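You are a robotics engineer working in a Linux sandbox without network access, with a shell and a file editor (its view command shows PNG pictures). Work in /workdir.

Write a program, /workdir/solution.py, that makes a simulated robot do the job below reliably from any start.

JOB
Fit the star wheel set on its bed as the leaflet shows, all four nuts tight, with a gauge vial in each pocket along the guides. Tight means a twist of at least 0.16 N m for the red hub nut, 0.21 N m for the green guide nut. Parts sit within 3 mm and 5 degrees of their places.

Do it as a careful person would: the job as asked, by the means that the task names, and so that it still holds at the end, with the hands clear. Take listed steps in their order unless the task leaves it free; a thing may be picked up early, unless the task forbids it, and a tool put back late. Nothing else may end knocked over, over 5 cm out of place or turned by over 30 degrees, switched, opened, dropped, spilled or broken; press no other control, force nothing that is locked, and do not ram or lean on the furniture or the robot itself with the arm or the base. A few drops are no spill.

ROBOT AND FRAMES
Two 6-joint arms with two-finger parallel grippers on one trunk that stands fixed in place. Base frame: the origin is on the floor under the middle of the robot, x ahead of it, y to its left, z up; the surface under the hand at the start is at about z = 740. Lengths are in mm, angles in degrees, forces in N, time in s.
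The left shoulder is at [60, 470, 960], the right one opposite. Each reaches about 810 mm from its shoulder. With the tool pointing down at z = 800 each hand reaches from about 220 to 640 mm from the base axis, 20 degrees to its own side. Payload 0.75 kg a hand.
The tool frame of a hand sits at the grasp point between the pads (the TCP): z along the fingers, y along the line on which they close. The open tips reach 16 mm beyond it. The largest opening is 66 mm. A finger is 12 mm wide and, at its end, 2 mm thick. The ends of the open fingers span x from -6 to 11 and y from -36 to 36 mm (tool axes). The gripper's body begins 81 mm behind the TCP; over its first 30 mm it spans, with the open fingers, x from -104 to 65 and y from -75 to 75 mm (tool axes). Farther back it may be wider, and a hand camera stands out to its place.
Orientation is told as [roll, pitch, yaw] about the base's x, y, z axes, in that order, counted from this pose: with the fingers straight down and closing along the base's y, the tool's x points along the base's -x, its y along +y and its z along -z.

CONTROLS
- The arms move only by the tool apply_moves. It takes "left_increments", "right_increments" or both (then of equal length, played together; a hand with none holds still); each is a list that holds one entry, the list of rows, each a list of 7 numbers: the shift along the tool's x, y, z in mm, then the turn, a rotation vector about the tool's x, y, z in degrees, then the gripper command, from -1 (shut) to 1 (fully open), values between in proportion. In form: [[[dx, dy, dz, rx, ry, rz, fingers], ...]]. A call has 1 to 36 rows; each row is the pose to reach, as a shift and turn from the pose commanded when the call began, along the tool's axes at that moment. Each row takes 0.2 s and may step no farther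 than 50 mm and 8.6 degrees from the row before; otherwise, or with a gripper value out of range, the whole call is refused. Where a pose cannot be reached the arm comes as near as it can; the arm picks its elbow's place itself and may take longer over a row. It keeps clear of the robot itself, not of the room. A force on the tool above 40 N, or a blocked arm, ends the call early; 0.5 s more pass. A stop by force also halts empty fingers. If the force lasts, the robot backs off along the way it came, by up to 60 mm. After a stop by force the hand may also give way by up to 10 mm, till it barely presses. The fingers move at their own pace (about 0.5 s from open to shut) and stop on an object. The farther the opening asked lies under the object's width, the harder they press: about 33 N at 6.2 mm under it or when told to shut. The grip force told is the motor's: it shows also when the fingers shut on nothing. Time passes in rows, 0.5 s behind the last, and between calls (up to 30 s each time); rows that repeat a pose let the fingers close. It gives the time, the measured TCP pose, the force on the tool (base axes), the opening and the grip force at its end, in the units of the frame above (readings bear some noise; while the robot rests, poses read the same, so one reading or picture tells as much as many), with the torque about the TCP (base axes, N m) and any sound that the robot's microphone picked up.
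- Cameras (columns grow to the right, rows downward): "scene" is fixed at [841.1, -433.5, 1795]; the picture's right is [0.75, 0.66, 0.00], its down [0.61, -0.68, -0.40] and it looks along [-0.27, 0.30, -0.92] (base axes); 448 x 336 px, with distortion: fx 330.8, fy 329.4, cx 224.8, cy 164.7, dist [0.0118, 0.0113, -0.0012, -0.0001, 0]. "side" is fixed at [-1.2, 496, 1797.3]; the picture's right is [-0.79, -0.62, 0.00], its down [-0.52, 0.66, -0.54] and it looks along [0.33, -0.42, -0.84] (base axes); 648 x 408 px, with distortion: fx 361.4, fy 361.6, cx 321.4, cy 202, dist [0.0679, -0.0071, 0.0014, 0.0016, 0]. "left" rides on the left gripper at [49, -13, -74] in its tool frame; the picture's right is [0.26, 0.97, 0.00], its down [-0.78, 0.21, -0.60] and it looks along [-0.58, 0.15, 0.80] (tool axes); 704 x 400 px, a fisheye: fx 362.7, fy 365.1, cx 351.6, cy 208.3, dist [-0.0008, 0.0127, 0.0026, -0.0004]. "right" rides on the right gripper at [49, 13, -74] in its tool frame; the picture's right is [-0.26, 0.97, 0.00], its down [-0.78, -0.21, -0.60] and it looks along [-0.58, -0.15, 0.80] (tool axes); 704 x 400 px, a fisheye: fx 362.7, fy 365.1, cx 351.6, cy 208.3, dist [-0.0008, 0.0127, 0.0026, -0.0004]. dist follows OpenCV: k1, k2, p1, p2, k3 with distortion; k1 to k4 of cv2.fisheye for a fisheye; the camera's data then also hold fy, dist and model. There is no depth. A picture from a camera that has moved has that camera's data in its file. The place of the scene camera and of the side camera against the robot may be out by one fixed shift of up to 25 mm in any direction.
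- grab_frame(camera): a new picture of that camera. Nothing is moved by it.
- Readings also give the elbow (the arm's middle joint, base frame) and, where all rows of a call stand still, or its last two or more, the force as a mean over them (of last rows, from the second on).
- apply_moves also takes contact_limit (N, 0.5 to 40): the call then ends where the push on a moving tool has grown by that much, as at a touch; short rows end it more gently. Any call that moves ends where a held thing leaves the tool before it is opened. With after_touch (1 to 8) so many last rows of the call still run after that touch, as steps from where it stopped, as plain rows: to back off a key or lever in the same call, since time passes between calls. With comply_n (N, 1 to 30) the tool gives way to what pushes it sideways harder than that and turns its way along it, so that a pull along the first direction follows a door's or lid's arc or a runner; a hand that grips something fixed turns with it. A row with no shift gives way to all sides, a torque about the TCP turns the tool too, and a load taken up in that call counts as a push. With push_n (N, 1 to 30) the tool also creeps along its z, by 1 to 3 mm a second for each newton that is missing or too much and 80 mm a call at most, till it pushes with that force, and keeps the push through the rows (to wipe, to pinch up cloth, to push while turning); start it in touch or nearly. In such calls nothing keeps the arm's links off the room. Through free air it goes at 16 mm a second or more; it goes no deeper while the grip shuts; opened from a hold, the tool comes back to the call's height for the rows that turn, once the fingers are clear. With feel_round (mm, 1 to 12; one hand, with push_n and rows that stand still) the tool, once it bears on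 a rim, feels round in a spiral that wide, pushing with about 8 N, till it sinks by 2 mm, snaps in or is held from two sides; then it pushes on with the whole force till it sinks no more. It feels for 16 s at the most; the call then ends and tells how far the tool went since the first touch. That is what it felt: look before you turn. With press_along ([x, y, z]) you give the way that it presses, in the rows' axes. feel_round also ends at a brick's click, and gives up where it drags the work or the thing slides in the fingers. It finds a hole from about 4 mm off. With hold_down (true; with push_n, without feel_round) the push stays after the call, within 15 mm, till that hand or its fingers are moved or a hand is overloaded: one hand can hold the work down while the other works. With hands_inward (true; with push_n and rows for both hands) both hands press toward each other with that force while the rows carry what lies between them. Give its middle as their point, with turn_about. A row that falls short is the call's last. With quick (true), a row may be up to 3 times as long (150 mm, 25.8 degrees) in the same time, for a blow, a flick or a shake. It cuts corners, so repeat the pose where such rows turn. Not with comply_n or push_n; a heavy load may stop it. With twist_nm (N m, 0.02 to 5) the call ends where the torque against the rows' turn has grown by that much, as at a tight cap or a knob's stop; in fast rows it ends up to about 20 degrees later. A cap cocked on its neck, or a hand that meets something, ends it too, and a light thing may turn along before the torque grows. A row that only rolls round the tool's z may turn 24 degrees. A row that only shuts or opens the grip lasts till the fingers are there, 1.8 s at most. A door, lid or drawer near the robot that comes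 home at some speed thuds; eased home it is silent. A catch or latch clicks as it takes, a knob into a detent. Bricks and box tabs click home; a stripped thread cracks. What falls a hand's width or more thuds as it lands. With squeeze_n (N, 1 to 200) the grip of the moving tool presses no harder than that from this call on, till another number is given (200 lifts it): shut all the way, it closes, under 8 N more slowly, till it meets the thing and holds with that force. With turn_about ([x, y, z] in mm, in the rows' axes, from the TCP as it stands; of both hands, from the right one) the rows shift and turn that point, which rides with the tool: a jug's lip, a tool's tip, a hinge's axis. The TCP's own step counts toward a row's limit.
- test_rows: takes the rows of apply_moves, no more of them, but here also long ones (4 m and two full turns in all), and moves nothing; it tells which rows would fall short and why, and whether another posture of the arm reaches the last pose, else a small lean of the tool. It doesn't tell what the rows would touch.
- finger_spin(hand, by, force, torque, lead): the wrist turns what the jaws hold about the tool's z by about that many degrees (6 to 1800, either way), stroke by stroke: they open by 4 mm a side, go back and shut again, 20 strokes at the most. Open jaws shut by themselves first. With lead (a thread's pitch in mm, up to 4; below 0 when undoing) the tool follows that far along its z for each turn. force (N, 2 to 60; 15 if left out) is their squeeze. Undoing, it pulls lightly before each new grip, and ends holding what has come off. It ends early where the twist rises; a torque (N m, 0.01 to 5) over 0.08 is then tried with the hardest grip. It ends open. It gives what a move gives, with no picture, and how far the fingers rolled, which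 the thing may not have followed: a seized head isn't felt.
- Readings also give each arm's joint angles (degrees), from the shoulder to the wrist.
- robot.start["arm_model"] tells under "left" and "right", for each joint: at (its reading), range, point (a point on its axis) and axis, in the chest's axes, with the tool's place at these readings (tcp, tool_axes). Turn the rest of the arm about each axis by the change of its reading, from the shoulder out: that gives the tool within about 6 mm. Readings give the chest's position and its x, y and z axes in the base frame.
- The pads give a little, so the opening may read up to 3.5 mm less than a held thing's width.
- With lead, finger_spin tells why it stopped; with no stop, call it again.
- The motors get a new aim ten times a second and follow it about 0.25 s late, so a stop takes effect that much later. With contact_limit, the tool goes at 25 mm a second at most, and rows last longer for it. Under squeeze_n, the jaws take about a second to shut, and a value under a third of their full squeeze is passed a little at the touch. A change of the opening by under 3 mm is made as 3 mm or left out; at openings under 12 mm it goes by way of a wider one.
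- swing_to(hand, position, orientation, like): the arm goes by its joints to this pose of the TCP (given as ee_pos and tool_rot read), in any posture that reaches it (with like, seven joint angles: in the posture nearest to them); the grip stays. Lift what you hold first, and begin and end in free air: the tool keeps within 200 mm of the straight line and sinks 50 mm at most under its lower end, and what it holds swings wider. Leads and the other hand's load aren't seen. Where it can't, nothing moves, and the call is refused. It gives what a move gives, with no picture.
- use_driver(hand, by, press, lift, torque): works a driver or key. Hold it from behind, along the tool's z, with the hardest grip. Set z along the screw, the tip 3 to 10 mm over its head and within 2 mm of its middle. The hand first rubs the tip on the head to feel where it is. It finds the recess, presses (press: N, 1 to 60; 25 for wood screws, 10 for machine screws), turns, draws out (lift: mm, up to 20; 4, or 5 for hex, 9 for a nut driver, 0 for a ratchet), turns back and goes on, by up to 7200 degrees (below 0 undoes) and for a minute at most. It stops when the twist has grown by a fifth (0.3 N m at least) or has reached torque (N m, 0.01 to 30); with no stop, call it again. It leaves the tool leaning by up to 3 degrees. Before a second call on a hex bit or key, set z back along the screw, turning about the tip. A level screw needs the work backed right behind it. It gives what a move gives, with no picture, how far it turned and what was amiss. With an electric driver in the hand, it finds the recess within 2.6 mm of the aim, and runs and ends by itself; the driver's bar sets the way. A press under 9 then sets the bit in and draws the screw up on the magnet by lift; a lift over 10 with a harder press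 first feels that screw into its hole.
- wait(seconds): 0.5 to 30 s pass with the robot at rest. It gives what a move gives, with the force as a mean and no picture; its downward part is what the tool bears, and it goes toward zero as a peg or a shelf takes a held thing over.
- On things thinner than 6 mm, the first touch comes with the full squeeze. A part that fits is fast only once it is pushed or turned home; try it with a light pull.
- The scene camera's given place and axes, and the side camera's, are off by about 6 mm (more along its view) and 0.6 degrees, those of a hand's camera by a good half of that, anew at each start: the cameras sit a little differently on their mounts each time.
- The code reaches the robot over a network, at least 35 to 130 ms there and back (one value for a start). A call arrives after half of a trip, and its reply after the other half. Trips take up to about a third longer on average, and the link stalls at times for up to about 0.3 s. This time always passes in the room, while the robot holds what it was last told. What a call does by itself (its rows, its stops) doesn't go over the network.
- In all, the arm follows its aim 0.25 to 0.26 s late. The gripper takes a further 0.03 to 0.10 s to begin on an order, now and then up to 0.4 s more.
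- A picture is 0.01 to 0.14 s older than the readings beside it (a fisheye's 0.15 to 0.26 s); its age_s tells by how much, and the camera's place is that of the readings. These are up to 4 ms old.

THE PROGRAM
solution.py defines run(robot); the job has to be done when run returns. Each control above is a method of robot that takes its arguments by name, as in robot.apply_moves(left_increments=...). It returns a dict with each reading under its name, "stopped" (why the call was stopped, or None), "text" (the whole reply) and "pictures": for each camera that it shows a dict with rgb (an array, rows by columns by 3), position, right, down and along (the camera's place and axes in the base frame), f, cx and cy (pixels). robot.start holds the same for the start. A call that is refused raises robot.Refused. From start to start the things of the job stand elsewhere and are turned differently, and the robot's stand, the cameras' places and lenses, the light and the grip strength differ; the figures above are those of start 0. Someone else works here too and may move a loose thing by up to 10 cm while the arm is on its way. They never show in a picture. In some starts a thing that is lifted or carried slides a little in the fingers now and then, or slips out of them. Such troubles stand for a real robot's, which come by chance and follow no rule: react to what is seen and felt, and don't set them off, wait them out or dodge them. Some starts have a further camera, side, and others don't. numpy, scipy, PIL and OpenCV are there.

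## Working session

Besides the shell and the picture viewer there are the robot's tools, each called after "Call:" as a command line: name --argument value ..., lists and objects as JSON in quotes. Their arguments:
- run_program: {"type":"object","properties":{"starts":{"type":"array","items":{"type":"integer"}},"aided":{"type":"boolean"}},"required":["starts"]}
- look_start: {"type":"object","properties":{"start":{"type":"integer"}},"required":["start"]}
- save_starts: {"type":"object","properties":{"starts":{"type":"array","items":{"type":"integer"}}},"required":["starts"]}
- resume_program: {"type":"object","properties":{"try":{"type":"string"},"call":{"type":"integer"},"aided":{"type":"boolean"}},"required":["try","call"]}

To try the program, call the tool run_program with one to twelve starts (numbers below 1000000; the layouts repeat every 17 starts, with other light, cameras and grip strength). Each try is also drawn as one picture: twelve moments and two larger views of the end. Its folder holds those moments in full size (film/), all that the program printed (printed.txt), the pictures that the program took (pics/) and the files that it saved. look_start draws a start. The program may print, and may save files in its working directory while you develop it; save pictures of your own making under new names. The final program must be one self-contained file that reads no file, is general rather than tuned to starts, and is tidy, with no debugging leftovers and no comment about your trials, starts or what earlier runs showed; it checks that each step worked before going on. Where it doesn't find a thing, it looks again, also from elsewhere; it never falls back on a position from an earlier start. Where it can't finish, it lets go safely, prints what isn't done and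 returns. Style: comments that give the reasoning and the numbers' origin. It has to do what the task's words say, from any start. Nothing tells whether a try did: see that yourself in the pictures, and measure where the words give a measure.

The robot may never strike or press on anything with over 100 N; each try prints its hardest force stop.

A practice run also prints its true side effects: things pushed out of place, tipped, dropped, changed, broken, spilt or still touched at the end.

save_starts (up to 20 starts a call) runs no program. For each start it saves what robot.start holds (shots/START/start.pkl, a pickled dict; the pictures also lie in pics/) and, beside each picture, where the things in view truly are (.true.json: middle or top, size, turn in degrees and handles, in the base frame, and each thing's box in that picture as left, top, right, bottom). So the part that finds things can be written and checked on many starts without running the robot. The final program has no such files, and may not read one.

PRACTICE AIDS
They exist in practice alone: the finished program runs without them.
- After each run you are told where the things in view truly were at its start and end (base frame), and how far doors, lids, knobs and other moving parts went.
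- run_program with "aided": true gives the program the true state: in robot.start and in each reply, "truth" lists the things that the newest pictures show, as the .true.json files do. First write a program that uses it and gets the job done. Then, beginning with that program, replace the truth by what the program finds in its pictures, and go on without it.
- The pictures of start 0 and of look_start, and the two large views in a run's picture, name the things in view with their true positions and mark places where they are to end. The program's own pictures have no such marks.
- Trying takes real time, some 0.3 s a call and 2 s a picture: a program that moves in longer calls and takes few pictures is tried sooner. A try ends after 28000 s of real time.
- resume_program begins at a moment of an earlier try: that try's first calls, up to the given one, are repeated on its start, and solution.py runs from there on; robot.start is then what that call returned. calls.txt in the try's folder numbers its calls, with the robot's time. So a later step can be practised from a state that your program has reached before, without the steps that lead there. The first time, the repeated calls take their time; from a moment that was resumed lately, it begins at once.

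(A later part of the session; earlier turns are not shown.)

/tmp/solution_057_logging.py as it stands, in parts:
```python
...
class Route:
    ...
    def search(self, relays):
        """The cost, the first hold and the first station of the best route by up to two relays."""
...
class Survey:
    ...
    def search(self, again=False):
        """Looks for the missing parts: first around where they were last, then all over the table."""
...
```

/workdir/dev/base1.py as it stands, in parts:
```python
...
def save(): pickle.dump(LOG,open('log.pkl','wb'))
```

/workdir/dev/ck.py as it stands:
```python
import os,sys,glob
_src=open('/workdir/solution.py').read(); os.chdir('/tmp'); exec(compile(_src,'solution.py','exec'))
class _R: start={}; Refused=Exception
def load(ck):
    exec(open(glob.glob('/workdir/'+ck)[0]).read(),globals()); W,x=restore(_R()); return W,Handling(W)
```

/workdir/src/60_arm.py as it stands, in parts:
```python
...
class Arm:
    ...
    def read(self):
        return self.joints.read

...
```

```bash
cd /workdir; ls runs/060_start235 runs/060_start235/film; ls runs/060_start235/pics | wc -l; ls runs/060_start235/pics | tail -5; head -5 runs/060_start235/calls.txt; cat /tmp/tw5.py | head -60; grep -h -o "red hub nut middle \[[0-9., ]*82[0-9.]*\][^;]*" -r runs/*/ --include=*.txt 2>/dev/null | sort | uniq -c | sort -rn | head
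```

```text
runs/060_start235:
calls.txt
film
film.png
pics
printed.txt
solution.py

runs/060_start235/film:
00_0s.png
01_63s.png
02_137s.png
03_212s.png
04_340s.png
05_645s.png
06_799s.png
07_1092s.png
08_1352s.png
09_1672s.png
10_2293s.png
11_2455s.png
602
985_right.png
990_right.json
990_right.png
996_right.json
996_right.png
1 2.9 s swing_to
2 4.4 s swing_to
3 5.5 s wait
4 5.6 s grab_frame
5 25.7 s swing_to
import glob,re,sys
w=lambda a,p=360:(a+p/2)%p-p/2
for f in sorted(glob.glob(f'runs/{sys.argv[1]}_start*/out.txt')):
    out=[]; cur=None
    for l in open(f).read().split('\n'):
        m=re.match(r'\s+SEATED t\d+ the (.*) nut',l)
        if m: cur=[]; name=m[1]; st=0
        if cur is None: continue
        m=re.match(r'\s+L1 .* ye (\S+) ',l)
        if m: cur.append(float(m[1]))
        if 'STOP' in l: st+=1
        if 'TIGHTENED' in l:
            o=[(y-cur[0]+50)%60-50 for y in cur]
            out.append(f"{name.split()[0]} y0 {cur[0]:.0f} n{len(cur)-2} s{st} {o[1]:.0f}>{o[-1]:.0f}"); cur=None
    print(f[14:17],' | '.join(out))
```

View /workdir/runs/060_start235/film.png

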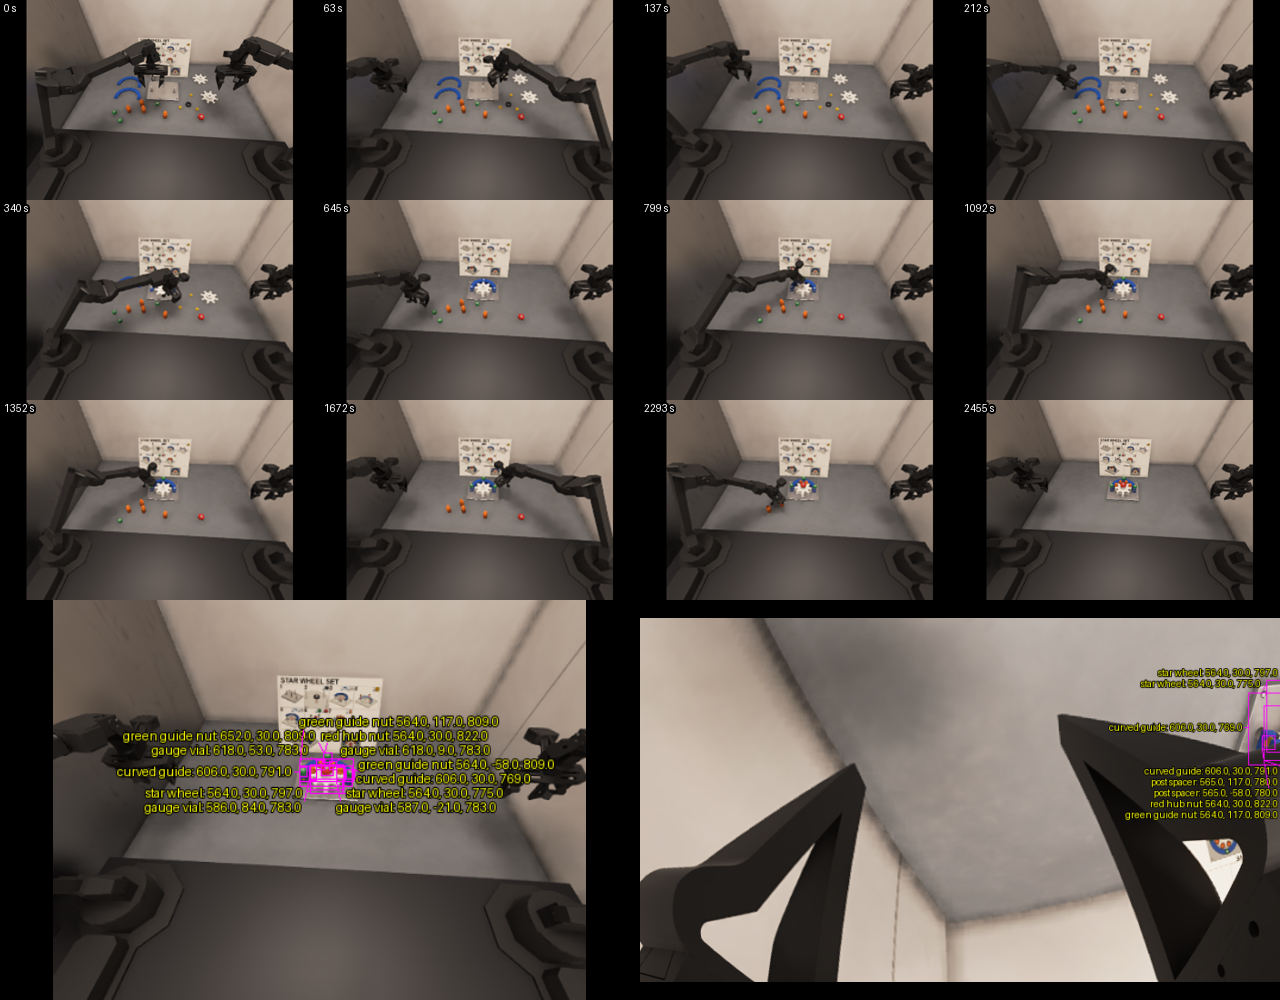

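View /workdir/runs/060_start227/film.png

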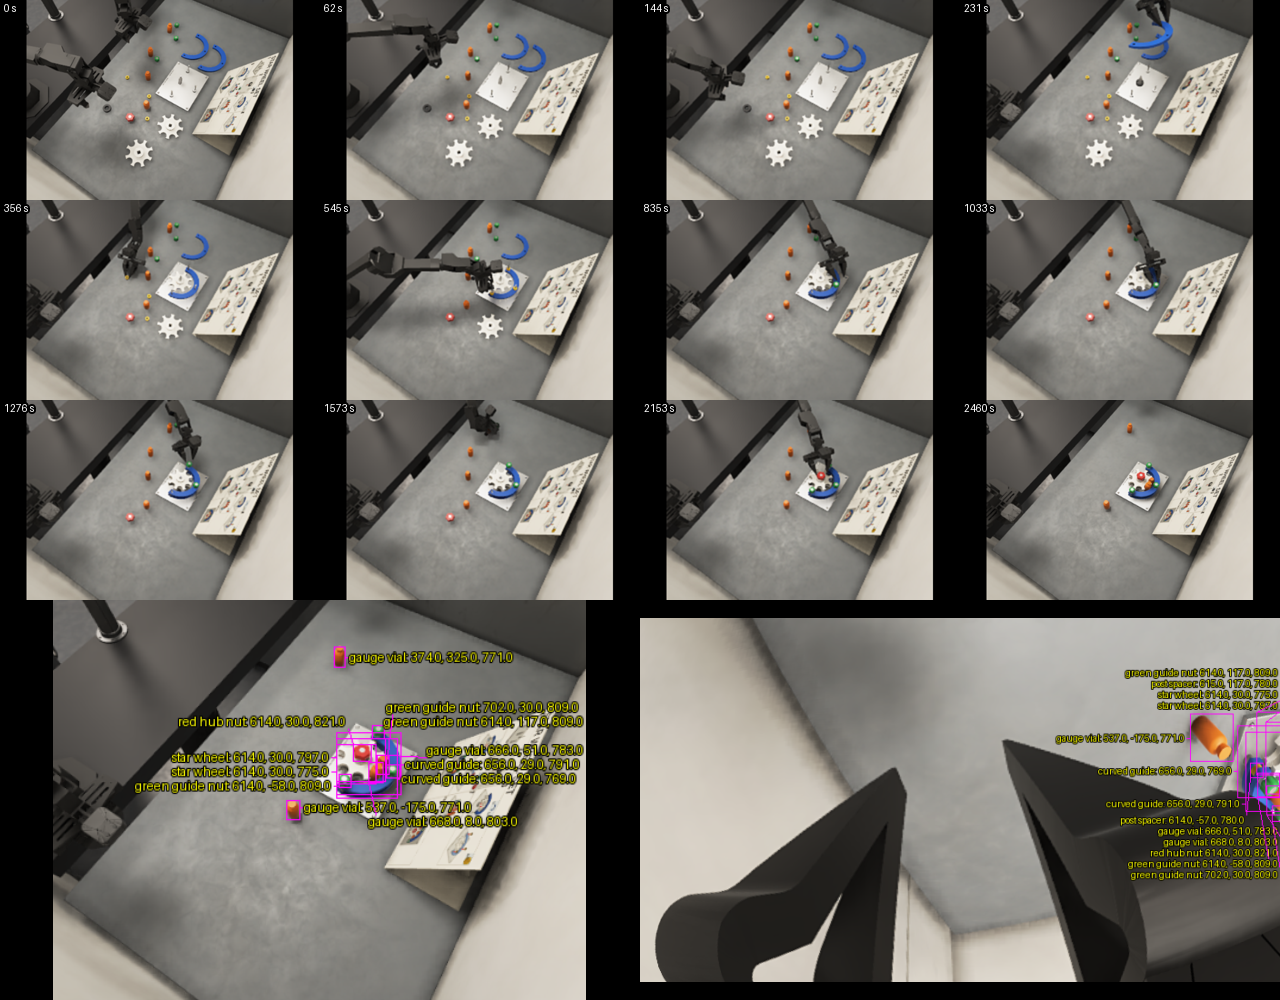

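```bash
cd /workdir && python - <<'EOF'
import glob,re,json,numpy as np
for s,lo,hi in ((235,1090,1330),(227,1270,1402)):
    d=f'runs/060_start{s}'
    calls={int(l.split()[0]):l.strip() for l in open(d+'/calls.txt') if l[0].isdigit()}
    fs=sorted(glob.glob(d+'/pics/*.json'),key=lambda f:int(re.search(r'(\d+)_\w+.json',f)[1]))
    print(s,len(fs),fs[-1]); 
    print(open(fs[-1]).read()[:600])
    out=[]
    for f in fs:
        n=int(re.search(r'(\d+)_\w+.json',f)[1])
        if lo<=n<=hi:
            j=json.load(open(f)); out.append(f"{n}{f.split('_')[-1][0]}:{np.round(j['position']).astype(int).tolist()}".replace(' ',''))
    print(' '.join(out))
EOF
```

```text
235 301 runs/060_start235/pics/1495_left.json
{"position": [457.5, 127.3, 941.8], "right": [0.4783, 0.8733, -0.0925], "down": [0.4068, -0.127, 0.9046], "along": [0.7782, -0.4703, -0.4161], "f": 362.7, "cx": 351.6, "cy": 208.3, "fy": 365.1, "dist": [-0.0008, 0.0127, 0.0026, -0.0004], "model": "fisheye", "age_s": 0.203}
1093r:[490,-19,900] 1097r:[489,-22,886] 1107r:[493,-17,890] 1110r:[486,-26,873] 1114r:[486,-24,860] 1117r:[486,-24,858] 1125r:[451,-54,972] 1131l:[455,110,932] 1134l:[471,94,888] 1139l:[471,94,888] 1145l:[469,94,888] 1152l:[470,95,887] 1157l:[470,94,887] 1162l:[471,93,886] 1167l:[471,94,885] 1172l:[472,94,884] 1177l:[472,94,884] 1183l:[472,94,883] 1188l:[471,94,882] 1193l:[472,94,883] 1198l:[470,95,881] 1203l:[471,93,881] 1208l:[470,95,880] 1212l:[459,103,937] 1225l:[460,104,936] 1236l:[460,104,936] 1247l:[459,104,936] 1251l:[277,85,993] 1256l:[314,130,904] 1259l:[316,102,860] 1269l:[316,91,944] 1274l:[550,109,942] 1277l:[550,110,902] 1281l:[550,109,886] 1284l:[551,110,868] 1288l:[551,106,851] 1295l:[552,106,854] 1302l:[552,107,852] 1306l:[552,109,856] 1312l:[512,114,931] 1316r:[290,34,970] 1321r:[316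,34,890] 1324r:[325,64,851] 1330r:[328,79,938]
227 281 runs/060_start227/pics/1471_right.json
{"position": [553.5, -96.4, 874.6], "right": [-0.5246, 0.7842, 0.3315], "down": [0.133, -0.3091, 0.9417], "along": [0.8409, 0.5382, 0.0579], "f": 362.7, "cx": 351.6, "cy": 208.3, "fy": 365.1, "dist": [-0.0008, 0.0127, 0.0026, -0.0004], "model": "fisheye", "age_s": 0.191}
1273l:[523,98,880] 1278l:[521,99,882] 1283l:[521,100,881] 1289l:[519,99,879] 1294l:[521,99,879] 1299l:[521,100,879] 1304l:[521,98,876] 1308l:[504,111,925] 1318l:[503,113,925] 1328l:[504,113,926] 1332l:[365,68,990] 1338l:[487,115,880] 1341l:[475,82,846] 1352l:[473,67,934] 1357l:[601,121,928] 1360l:[601,122,888] 1363l:[602,122,875] 1366l:[604,120,859] 1369l:[602,120,840] 1374l:[602,119,839] 1382l:[548,127,909] 1387l:[299,182,996] 1392l:[285,238,851] 1395l:[309,207,822] 1401l:[318,190,910]
```

```bash
cd /workdir && python - <<'EOF'
import glob,re,json,numpy as np,cv2
from PIL import Image
def load(s,n,side='left'):
    im=np.array(Image.open(f'runs/060_start{s}/pics/{n}_{side}.png').convert('RGB')); return im
# red nut crops in 235
tiles=[]
for n in (1131,1193,1198,1203,1208,1212,1225,1236,1247):
    im=load(235,n); hsv=cv2.cvtColor(im,cv2.COLOR_RGB2HSV); m=((hsv[...,0]<5)|(hsv[...,0]>172))&(hsv[...,1]>130)
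    k,l,st,c=cv2.connectedComponentsWithStats(m.astype(np.uint8)); i=1+st[1:,4].argmax(); x,y=c[i].astype(int)
    r=110; p=np.pad(im,((r,r),(r,r),(0,0)))[y:y+2*r,x:x+2*r][::-1,::-1]
    p=cv2.resize(p,None,fx=2,fy=2,interpolation=cv2.INTER_CUBIC).copy(); cv2.putText(p,str(n),(5,25),0,0.8,(255,255,0),2); tiles.append(p)
Image.fromarray(np.vstack([np.hstack(tiles[i:i+3]) for i in (0,3,6)])).save('/tmp/a235.png')
fs=sorted(glob.glob('runs/060_start227/pics/*.json'),key=lambda f:int(re.search(r'(\d+)_\w+.json',f)[1]))
tiles=[]
for f in fs:
    n=int(re.search(r'(\d+)_\w+.json',f)[1])
    if n>=1401:
        j=json.load(open(f)); print(f.split('/')[-1],np.round(j['position']).astype(int).tolist(),np.round(j['along'],2).tolist())
        p=np.array(Image.open(f.replace('.json','.png')).convert('RGB'))[::-1,::-1]; p=cv2.resize(p,None,fx=.62,fy=.62,interpolation=cv2.INTER_AREA).copy(); cv2.putText(p,str(n),(5,25),0,0.8,(255,255,0),2); tiles.append(p)
while len(tiles)%3: tiles.append(0*tiles[0])
Image.fromarray(np.vstack([np.hstack(tiles[i:i+3]) for i in range(0,len(tiles),3)])).save('/tmp/a227.png')
EOF
tail -85 runs/060_start227/calls.txt | awk '{printf "%s:%s:%s ",$1,$2,$4}'
```

```text
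1401_left.json [318, 190, 910] [0.75, -0.66, 0.05]
1406_left.json [584, 50, 901] [0.97, -0.21, 0.1]
1409_left.json [582, 50, 861] [0.97, -0.22, 0.09]
1412_left.json [583, 51, 849] [0.97, -0.22, 0.08]
1415_left.json [587, 49, 830] [0.97, -0.2, 0.11]
1423_left.json [589, 50, 825] [0.95, -0.2, 0.22]
1430_left.json [592, 50, 824] [0.95, -0.21, 0.25]
1437_left.json [595, 49, 824] [0.94, -0.21, 0.26]
1471_right.json [554, -96, 875] [0.84, 0.54, 0.06]
1318:2352.4:apply_moves 1319:2354.3:apply_moves 1320:2355.4:wait 1321:2355.5:grab_frame 1322:2357.6:apply_moves 1323:2358.7:wait 1324:2358.8:grab_frame 1325:2360.5:apply_moves 1326:2361.4:apply_moves 1327:2362.6:apply_moves 1328:2367.1:apply_moves 1329:2368.2:wait 1330:2368.3:grab_frame 1331:2369.9:apply_moves 1332:2376.2:apply_moves 1333:2377.2:apply_moves 1334:2378.4:wait 1335:2378.5:grab_frame 1336:2380.4:apply_moves 1337:2381.5:wait 1338:2381.7:grab_frame 1339:2384.3:apply_moves 1340:2385.5:wait 1341:2385.6:grab_frame 1342:2388.3:apply_moves 1343:2389.4:wait 1344:2389.6:grab_frame 1345:2391.1:apply_moves 1346:2392.1:apply_moves 1347:2392.9:apply_moves 1348:2393.8:apply_moves 1349:2394.6:apply_moves 1350:2395.8:wait 1351:2395.9:grab_frame 1352:2397.1:apply_moves 1353:2398.2:apply_moves 1354:2399.0:apply_moves 1355:2399.9:apply_moves 1356:2400.7:apply_moves 1357:2401.8:wait 1358:2402.0:grab_frame 1359:2403.4:apply_moves 1360:2404.2:apply_moves 1361:2405.1:apply_moves 1362:2405.9:apply_moves 1363:2406.7:apply_moves 1364:2407.9:wait 1365:2408.0:grab_frame 1366:2409.5:apply_moves 1367:2411.3:apply_moves 1368:2412.4:wait 1369:2413.7:apply_moves 1370:2414.8:wait 1371:2416.1:apply_moves 1372:2417.2:wait 1373:2418.7:apply_moves 1374:2419.8:wait 1375:2421.2:apply_moves 1376:2422.4:wait 1377:2424.0:apply_moves 1378:2425.1:wait 1379:2426.9:apply_moves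 1380:2428.0:wait 1381:2429.0:swing_to 1382:2430.1:swing_to 1383:2432.6:swing_to 1384:2433.7:wait 1385:2434.6:swing_to 1386:2436.1:apply_moves 1387:2437.2:wait 1388:2438.1:swing_to 1389:2439.3:apply_moves 1390:2440.5:wait 1391:2441.3:swing_to 1392:2443.9:swing_to 1393:2446.3:swing_to 1394:2447.2:swing_to 1395:2449.9:swing_to 1396:2451.1:apply_moves 1397:2453.9:apply_moves 1398:2455.1:wait 1399:2455.2:grab_frame 1400:2456.7:wait 1401:2457.8:wait 1402:2460.0:swing_to 
```

View /tmp/a235.png

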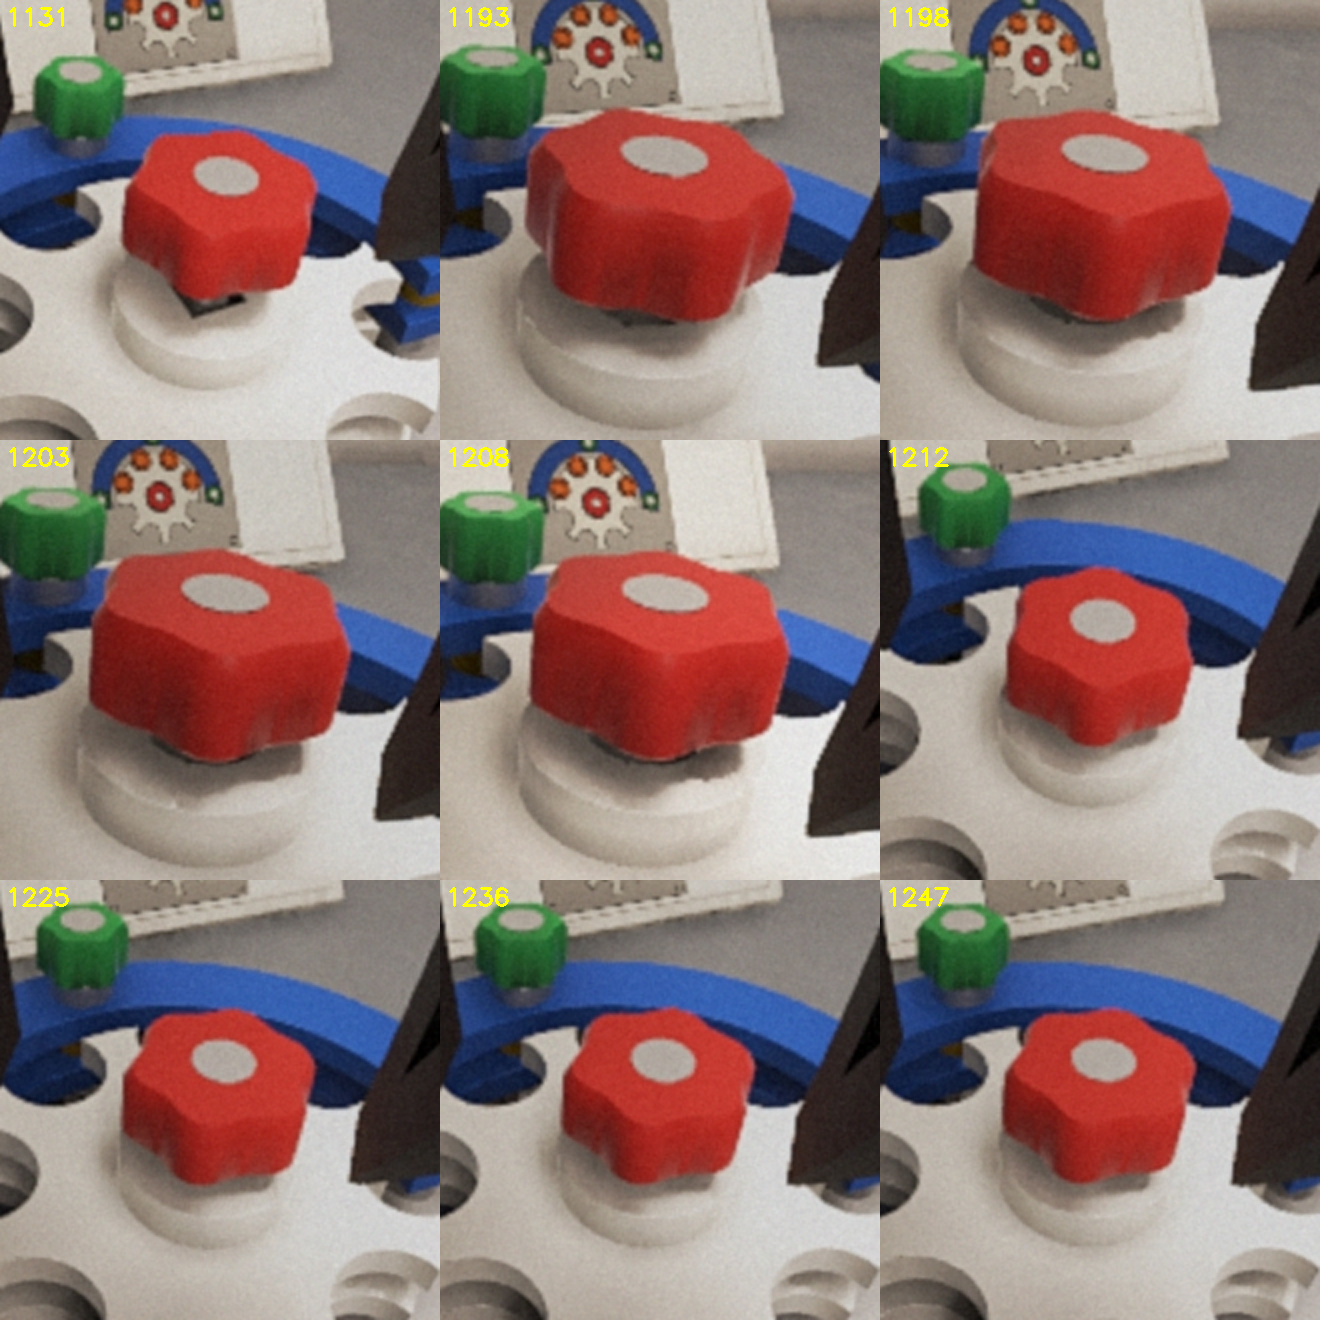

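View /tmp/a227.png

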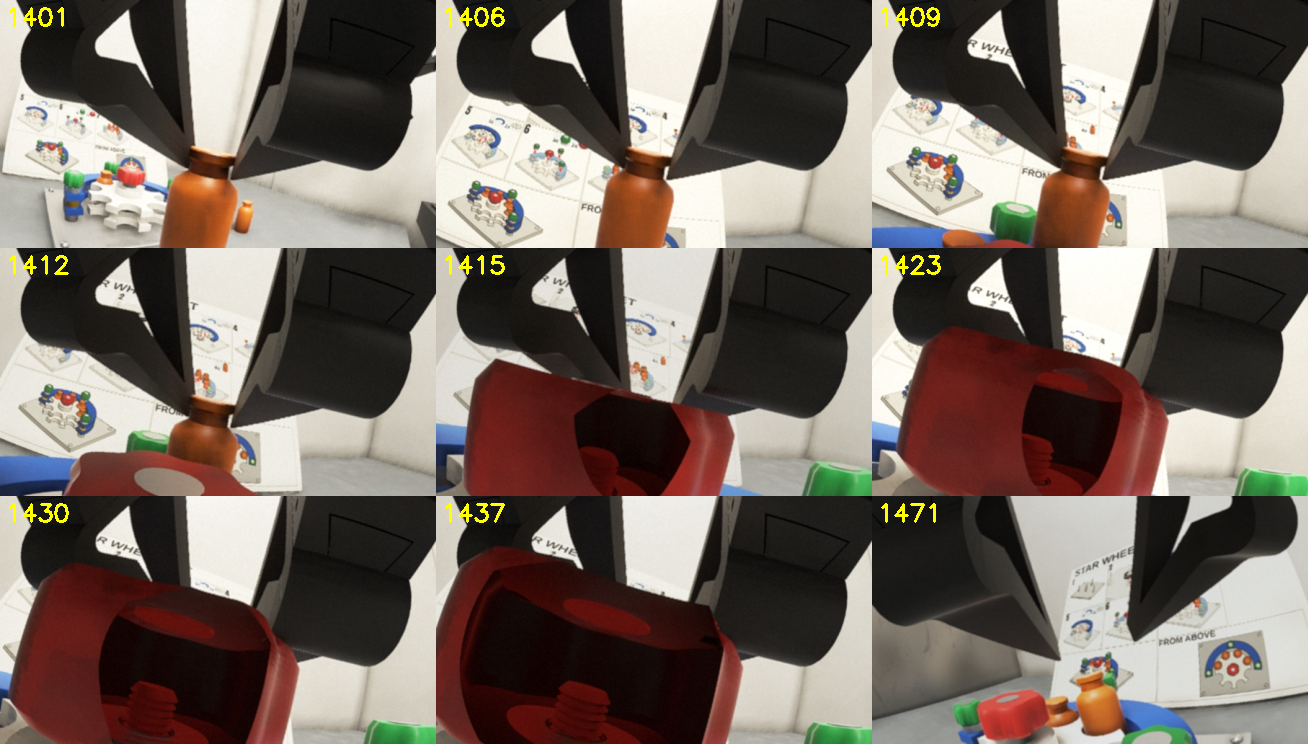

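```bash
cd /workdir && python /tmp/tw5.py 059 | sed 's/.*| red/red/' | tr '\n' ';'; echo; grep -h "THREAD.*vial at" runs/057_start*/out.txt runs/059_start*/out.txt | sed 's/THREAD n[0-9]* t[0-9]* the vial at//; s/degrees entry 44.0//' | sort -k1,1 -k2,2 | awk '{print $1,$2,$4,$5,$6,$7,$8,$9}' | column -c 200; ls /tmp/*.py | tr '\n' ' '; cat dev/h.py | head -70
```

```text
red y0 -19 n3 s0 8>1;red y0 -17 n3 s0 7>0;red y0 -19 n3 s0 8>0;red y0 21 n4 s0 -12>-25;red y0 -18 n3 s0 9>0;red y0 -6 n3 s0 9>0;red y0 -15 n3 s0 8>0;red y0 -20 n3 s0 8>0;red y0 -24 n3 s0 3>0;red y0 -24 n2 s0 1>0;red y0 22 n2 s0 2>2;red y0 22 n2 s0 0>-1;
/tmp/e.py /tmp/e1.py /tmp/e2.py /tmp/e3.py /tmp/e4.py /tmp/ed.py /tmp/el.py /tmp/ff.py /tmp/ff2.py /tmp/ff3.py /tmp/ff4.py /tmp/mv.py /tmp/q1.py /tmp/rg.py /tmp/rg2.py /tmp/smoke.py /tmp/solution_057_logging.py /tmp/srconly.py /tmp/t1.py /tmp/t2.py /tmp/t3.py /tmp/tw.py /tmp/tw2.py /tmp/tw3.py /tmp/tw4.py /tmp/tw5.py /tmp/wl.py /tmp/wy.py /tmp/wy2.py 

# ======== development harness ========
import sys,pickle,io,base64,time,traceback,zlib
np.set_printoptions(precision=2,suppress=True,linewidth=220)
OUT=open('out.txt','w',buffering=1)
def say(*a): print(*a,file=OUT)
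class Proxy:
    def __init__(s,r,n=0): s.r=r; s.n=n; s.start=r.start; s.Refused=r.Refused; s.last=r.start; s.truth=r.start.get('truth'); s.t=r.start.get('t',0)
    def __getattr__(s,k):
        f=getattr(s.r,k)
        def g(**kw):
            s.n+=1; r=f(**kw); s.last=r; s.truth=r.get('truth',s.truth); s.t=r.get('t',s.t)
            for key in r:
                if 'sound' in key or 'hear' in key: say('  SOUND',s.n,key,r[key])
            if r.get('stopped'): say('  STOP',s.n,r['stopped'])
            return r
        return g
NAMES={'star wheel':'wheel','curved guide':'guide','gauge vial':'vial','red hub nut':'red nut','green guide nut':'green nut','post spacer':'spacer','shaft collar':'collar'}
def tp(t):
    W=upright(*t['centre'][:2],t['foot_top_z'][0],t['yaw'])
    return W@upright(0,0,0,90)@pose((-42.2,0,0)) if t['name']=='curved guide' else W@upright(0,0,0,30) if 'nut' in t['name'] else W
def truths(robot):
    T=robot.truth or []
    return [t for t in (T['things'] if isinstance(T,dict) else T) if t['name'] in NAMES]
def tnear(W,thing):
    T=[t for t in truths(W.robot) if NAMES[t['name']]==thing.kind.name]
    if not T: return None
    t=min(T,key=lambda t:length(tp(t)[:3,3]-thing.pose()[:3,3])); return (t['centre'],t['foot_top_z'],t['yaw'],t['tilt'])
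def snap(W,arm,view,tag,sc=1.5):
    im=cv2.resize(view.rgb[...,::-1],None,fx=sc,fy=sc,interpolation=cv2.INTER_CUBIC).copy(); back=inverse(arm.camera.pose())
    th=[(t.shape,back@t.pose()) for t in W.things]
    for k,(s,f) in enumerate(th):
        p,_=sighted(view,s,f,[t for j,t in enumerate(th) if j!=k and length(t[1][:3,3]-f[:3,3])<200],400)
        if len(p):
            for u,v in view.pixels(moved(f,p))[::2]: cv2.circle(im,(int(((u+.5)*sc-.5)*16),int(((v+.5)*sc-.5)*16)),10,(255,0,255),-1,cv2.LINE_AA,4)
    cv2.imwrite(f's{W.robot.n:04d}_{tag}.jpg',im[::-1,::-1],[cv2.IMWRITE_JPEG_QUALITY,88])
def _named():
    d={'kind:'+k:v for k,v in KINDS.items()}; d.update({'shape:'+k:v.shape for k,v in KINDS.items()}); return d
def checkpoint(W,name,extra=None):
    W.arms[0].rest(); ids={id(v):k for k,v in _named().items()}; ids[id(W.robot)]='robot'
    class P(pickle.Pickler):
        def persistent_id(s,o): return 'class:'+o.__name__ if isinstance(o,type) and globals().get(o.__name__) is o and o.__module__==World.__module__ else ids.get(id(o))
        def reducer_override(s,o):
            if type(o).__module__==World.__module__ and not isinstance(o,type):
                return (tuple.__new__,(type(o),tuple(o))) if isinstance(o,tuple) else (object.__new__,(type(o),),o.__dict__)
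            return NotImplemented
    b=io.BytesIO(); P(b).dump((W,extra)); open(f'ck_{name}_{W.robot.n}.txt','w').write(f"\nCK=({W.robot.n},'{base64.b64encode(zlib.compress(b.getvalue())).decode()}')\n"); say('checkpoint',name,W.robot.n)
def restore(robot):
    P=Proxy(robot,CK[0]); d=_named(); d['robot']=P
    class U(pickle.Unpickler):
        def persistent_load(s,k): return globals()[k[6:]] if k.startswith('class:') else d[k]
    return U(io.BytesIO(zlib.decompress(base64.b64decode(CK[1])))).load()
def guarded(f):
    def run(robot):
        try: f(robot)
        except Exception: say(traceback.format_exc())
    return runbash: column: command not found
```

```bash
cd /workdir && grep -h "THREAD.*vial at" runs/057_start*/out.txt runs/059_start*/out.txt | sed 's/THREAD n[0-9]* t[0-9]* the vial at//; s/degrees entry 44.0//' | sort -k1,1 -k2,2 | awk '{print $1,$2,$5,$6,$7,$8,$9}' | paste - - - ; grep -h -E "82[12]\.[0-9]" runs/0[2-5]*/out.txt 2>/dev/null | grep -E "614\.[0-9], 30|564\.[0-9], 30|614\.[0-9], 29|564\.[0-9], 29" | grep -o -E "\[(614|564)\.[0-9], (30|29)\.[0-9], 82[12]\.[0-9]\]" | sort | uniq -c | sort -rn | head
```

```text
-22.5 l (662,8) L53 a2 h13 c2.6	-22.5 l (662,8) L53 a2 h13 c2.6	-22.5 l (666,16) L53 a4 h13 c2.5
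-22.5 l (666,7) L53 a7 h13 c2.6	-22.5 l (670,7) L53 a4 h13 c3.0	-22.5 l (671,9) L53 a4 h13 c3.0
-22.5 l (664,6) L58 a8 h17 c2.6	-22.5 l (668,15) L59 a7 h17 c2.5	-22.5 l (668,17) L59 a10 h17 c2.6
-22.5 l (671,10) L59 a7 h17 c2.9	-22.5 l (671,2) L59 a10 h17 c3.3	-22.5 l (672,7) L59 a4 h17 c2.9
-22.5 l (667,7) L60 a11 h17 c3.0	-22.5 l (667,7) L60 a8 h17 c2.8	-22.5 l (668,12) L60 a10 h17 c2.7
-22.5 l (672,7) L60 a4 h17 c2.9	-22.5 r (613,4) L42 a7 h0 c0.4	-22.5 r (614,4) L42 a7 h0 c0.5
-22.5 r (618,4) L42 a4 h8 c2.0	-22.5 r (617,11) L43 a7 h0 c1.0	-22.5 r (667,5) L59 a10 h0 c2.3
-22.5 r (670,7) L60 a7 h13 c3.3	-22.5 r (664,10) L62 a10 h4 c3.1	-67.5 l (581,-27) L43 a-20 h0 c0.6
-67.5 l (582,-27) L43 a-20 h0 c0.6	-67.5 l (586,-27) L43 a-11 h4 c0.8	-67.5 l (638,-25) L52 a1 h17 c3.6
-67.5 l (631,-23) L53 a-1 h17 c2.4	-67.5 l (636,-19) L53 a-2 h17 c2.4	-67.5 r (586,-21) L33 a-1 h0 c0.0
-67.5 r (636,-27) L41 a1 h0 c0.1	-67.5 r (634,-24) L42 a1 h0 c0.1	-67.5 r (635,-16) L42 a1 h0 c0.6
-67.5 r (636,-25) L42 a-2 h0 c0.2	-67.5 r (638,-24) L42 a-2 h0 c0.2	-67.5 r (640,-21) L42 a1 h0 c0.7
-67.5 r (640,-29) L42 a1 h0 c0.6	-67.5 r (641,-25) L42 a1 h0 c0.3	-67.5 r (633,-26) L43 a1 h0 c0.0
-67.5 r (636,-15) L43 a1 h0 c0.1	-67.5 r (636,-25) L43 a1 h0 c0.2	-67.5 r (637,-16) L43 a-2 h0 c0.1
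-67.5 r (640,-23) L43 a1 h0 c0.1	-67.5 r (640,-24) L43 a1 h0 c0.2	-67.5 r (630,-23) L53 a13 h0 c0.2
-67.5 r (633,-21) L54 a16 h0 c0.3	22.5 l (617,55) L31 a-8 h0 c0.4	22.5 l (614,49) L36 a-11 h0 c0.1
22.5 l (618,48) L36 a-11 h0 c0.3	22.5 l (613,49) L37 a-11 h0 c0.1	22.5 l (618,49) L37 a-11 h0 c0.0
22.5 l (619,48) L37 a-24 h0 c0.5	22.5 l (664,55) L43 a-13 h0 c1.0	22.5 l (666,51) L43 a-4 h8 c1.8
22.5 l (662,53) L48 a-14 h0 c0.3	22.5 l (664,50) L48 a-13 h0 c0.2	22.5 l (666,60) L48 a-13 h0 c0.3
22.5 l (667,51) L48 a-13 h4 c0.8	22.5 l (667,51) L48 a-14 h0 c0.4	22.5 l (667,61) L48 a-14 h0 c0.3
22.5 l (668,57) L48 a-14 h0 c0.3	22.5 l (668,59) L48 a-14 h0 c0.3	22.5 l (670,51) L48 a-13 h0 c0.4
22.5 l (670,51) L48 a-14 h0 c1.3	22.5 l (671,47) L48 a-17 h0 c1.0	22.5 l (671,48) L48 a-17 h0 c1.1
22.5 l (671,53) L48 a-14 h0 c0.4	22.5 l (671,54) L48 a-14 h0 c0.5	22.5 l (672,51) L48 a-14 h4 c1.3
22.5 l (672,51) L48 a-14 h4 c1.3	22.5 l (667,49) L49 a-14 h0 c0.8	22.5 l (662,53) L53 a-13 h0 c0.2
67.5 l (582,80) L25 a0 h0 c0.0	67.5 l (583,80) L26 a0 h0 c0.0	67.5 l (587,80) L26 a-0 h0 c0.0
67.5 l (631,84) L31 a1 h0 c0.0	67.5 l (633,82) L31 a1 h0 c0.0	67.5 l (634,83) L31 a1 h0 c0.0
67.5 l (635,82) L31 a-2 h0 c0.0	67.5 l (636,83) L31 a1 h0 c0.0	67.5 l (636,88) L31 a1 h0 c0.0
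67.5 l (636,92) L31 a3 h0 c0.0	67.5 l (637,91) L31 a1 h0 c0.0	67.5 l (639,85) L31 a1 h0 c0.0
67.5 l (639,86) L31 a-2 h0 c0.1	67.5 l (631,84) L32 a1 h0 c0.0	67.5 l (634,91) L32 a1 h0 c0.0
67.5 l (638,83) L32 a1 h0 c0.0	67.5 l (640,78) L33 a-2 h0 c0.0	67.5 l (636,81) L37 a1 h0 c0.0
67.5 l (639,83) L37 a3 h0 c0.0	67.5 l (641,83) L37 a0 h0 c0.0	67.5 l (641,83) L37 a4 h0 c0.0
67.5 l (632,86) L52 a-20 h0 c0.6	67.5 l (632,86) L53 a-20 h0 c0.7	67.5 r (586,86) L53 a-1 h17 c3.8
```

```bash
cd /workdir && cat /tmp/rg2.py | head -60; ls dev shots | head -80 | tr '\n' ' '
```

```text
exec(open('/workdir/dev/ck.py').read())
for s in sys.argv[1:]:
    k=8
    W,H=load(f'runs/{s}/ck_on{k}_*')
    seat=seats()[k]; nut=[t for t in W.things if t.seat and t.seat.name==seat.name][0]
    nut.local=nut.local@pose((0,0,-7.3))
    T=Tightening(H,nut,seat); H.travel=lambda *a:None; H.clear_for=lambda a:None; T.arm.set_grip=lambda o:setattr(T.arm,'opening',o)
    def price(far, reads):
            return (0.1 * strain(reads).sum() - 0.3 * min(reads[0, 4], 36) - 0.15 * min(far, 8) - 1.2 * min(far, 1)
                    if reads[:, 4].min() > 8 and far <= 9 else np.inf)
    T.take_stance(2*T.radius+5,price,28,(0,)); arm=T.arm; arm.opening=25
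    st=arm.reading_for(T.tool(T.stance[0])); print(s,T.stance,np.round(st,1),'offs',np.round(arm.joints.offsets,1))
    clutter,(points,margins)=W.clutter(nut),hand_cloud(arm,25)
    tool=arm.tool_at(st); centre=np.r_[nut.pose()[:2,3],moved(tool,T.TIPS)[2]]; pivot=moved(inverse(tool),centre)*(1,0,1)
    for by in (-20,20):
        p=st
        for angle in np.linspace(0,by,41)[1:]:
            goal = tool_for(pivot, moved(tool, pivot), azimuth_of(tool) + angle, 180 - tilt_of(arm.tool_at(p)))
            p = arm.solve(goal, p, pivot, sideways=0.1, upward=0.2, lean=30, swivel=0.5, shoulder=0.002)
            if angle%2==0:
                P=moved(arm.tool_at(p),points); d=clutter.distance(P); i=(d/margins).argmin()
                print('  a%.0f'%(azimuth_of(arm.tool_at(p))-T.azimuth),'roll %.0f bend %.0f lean %.0f'%(p[3],p[4],180-tilt_of(arm.tool_at(p))),'d %.1f m %.1f'%(d[i],margins[i]),np.round(points[i]),np.round(moved(inverse(W.bed.pose()),P[i])))
            if abs(p[3])>80: break
dev: base0.py base1.py bedfits.pkl beds.pkl bedviews.pkl ck.py e1.py e2.py e3.py e4.py e5.py f0.py f1.py f2.py f3.py h.py kin.py lib.py m1.py m2.py m3.py m4.py m5.py m6.py mounts.pkl n1.py n2.py n3.py p.py spy.py t.py t1.py t2.py t3.py t4.py t5.py t6.py t7.py t8.py t9.py u1.py u2.py u3.py u4.py u5.py u6.py u7.py x0.py x1.py x2.py x3.py x4.py x5.py x6.py x7.py x8.py x9.py y1.py y2.py y3.py y4.py y5.py y6.py y7.py z1.py  shots: 0 1 10 100 11 12 13 14 15 16 17 18 
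```

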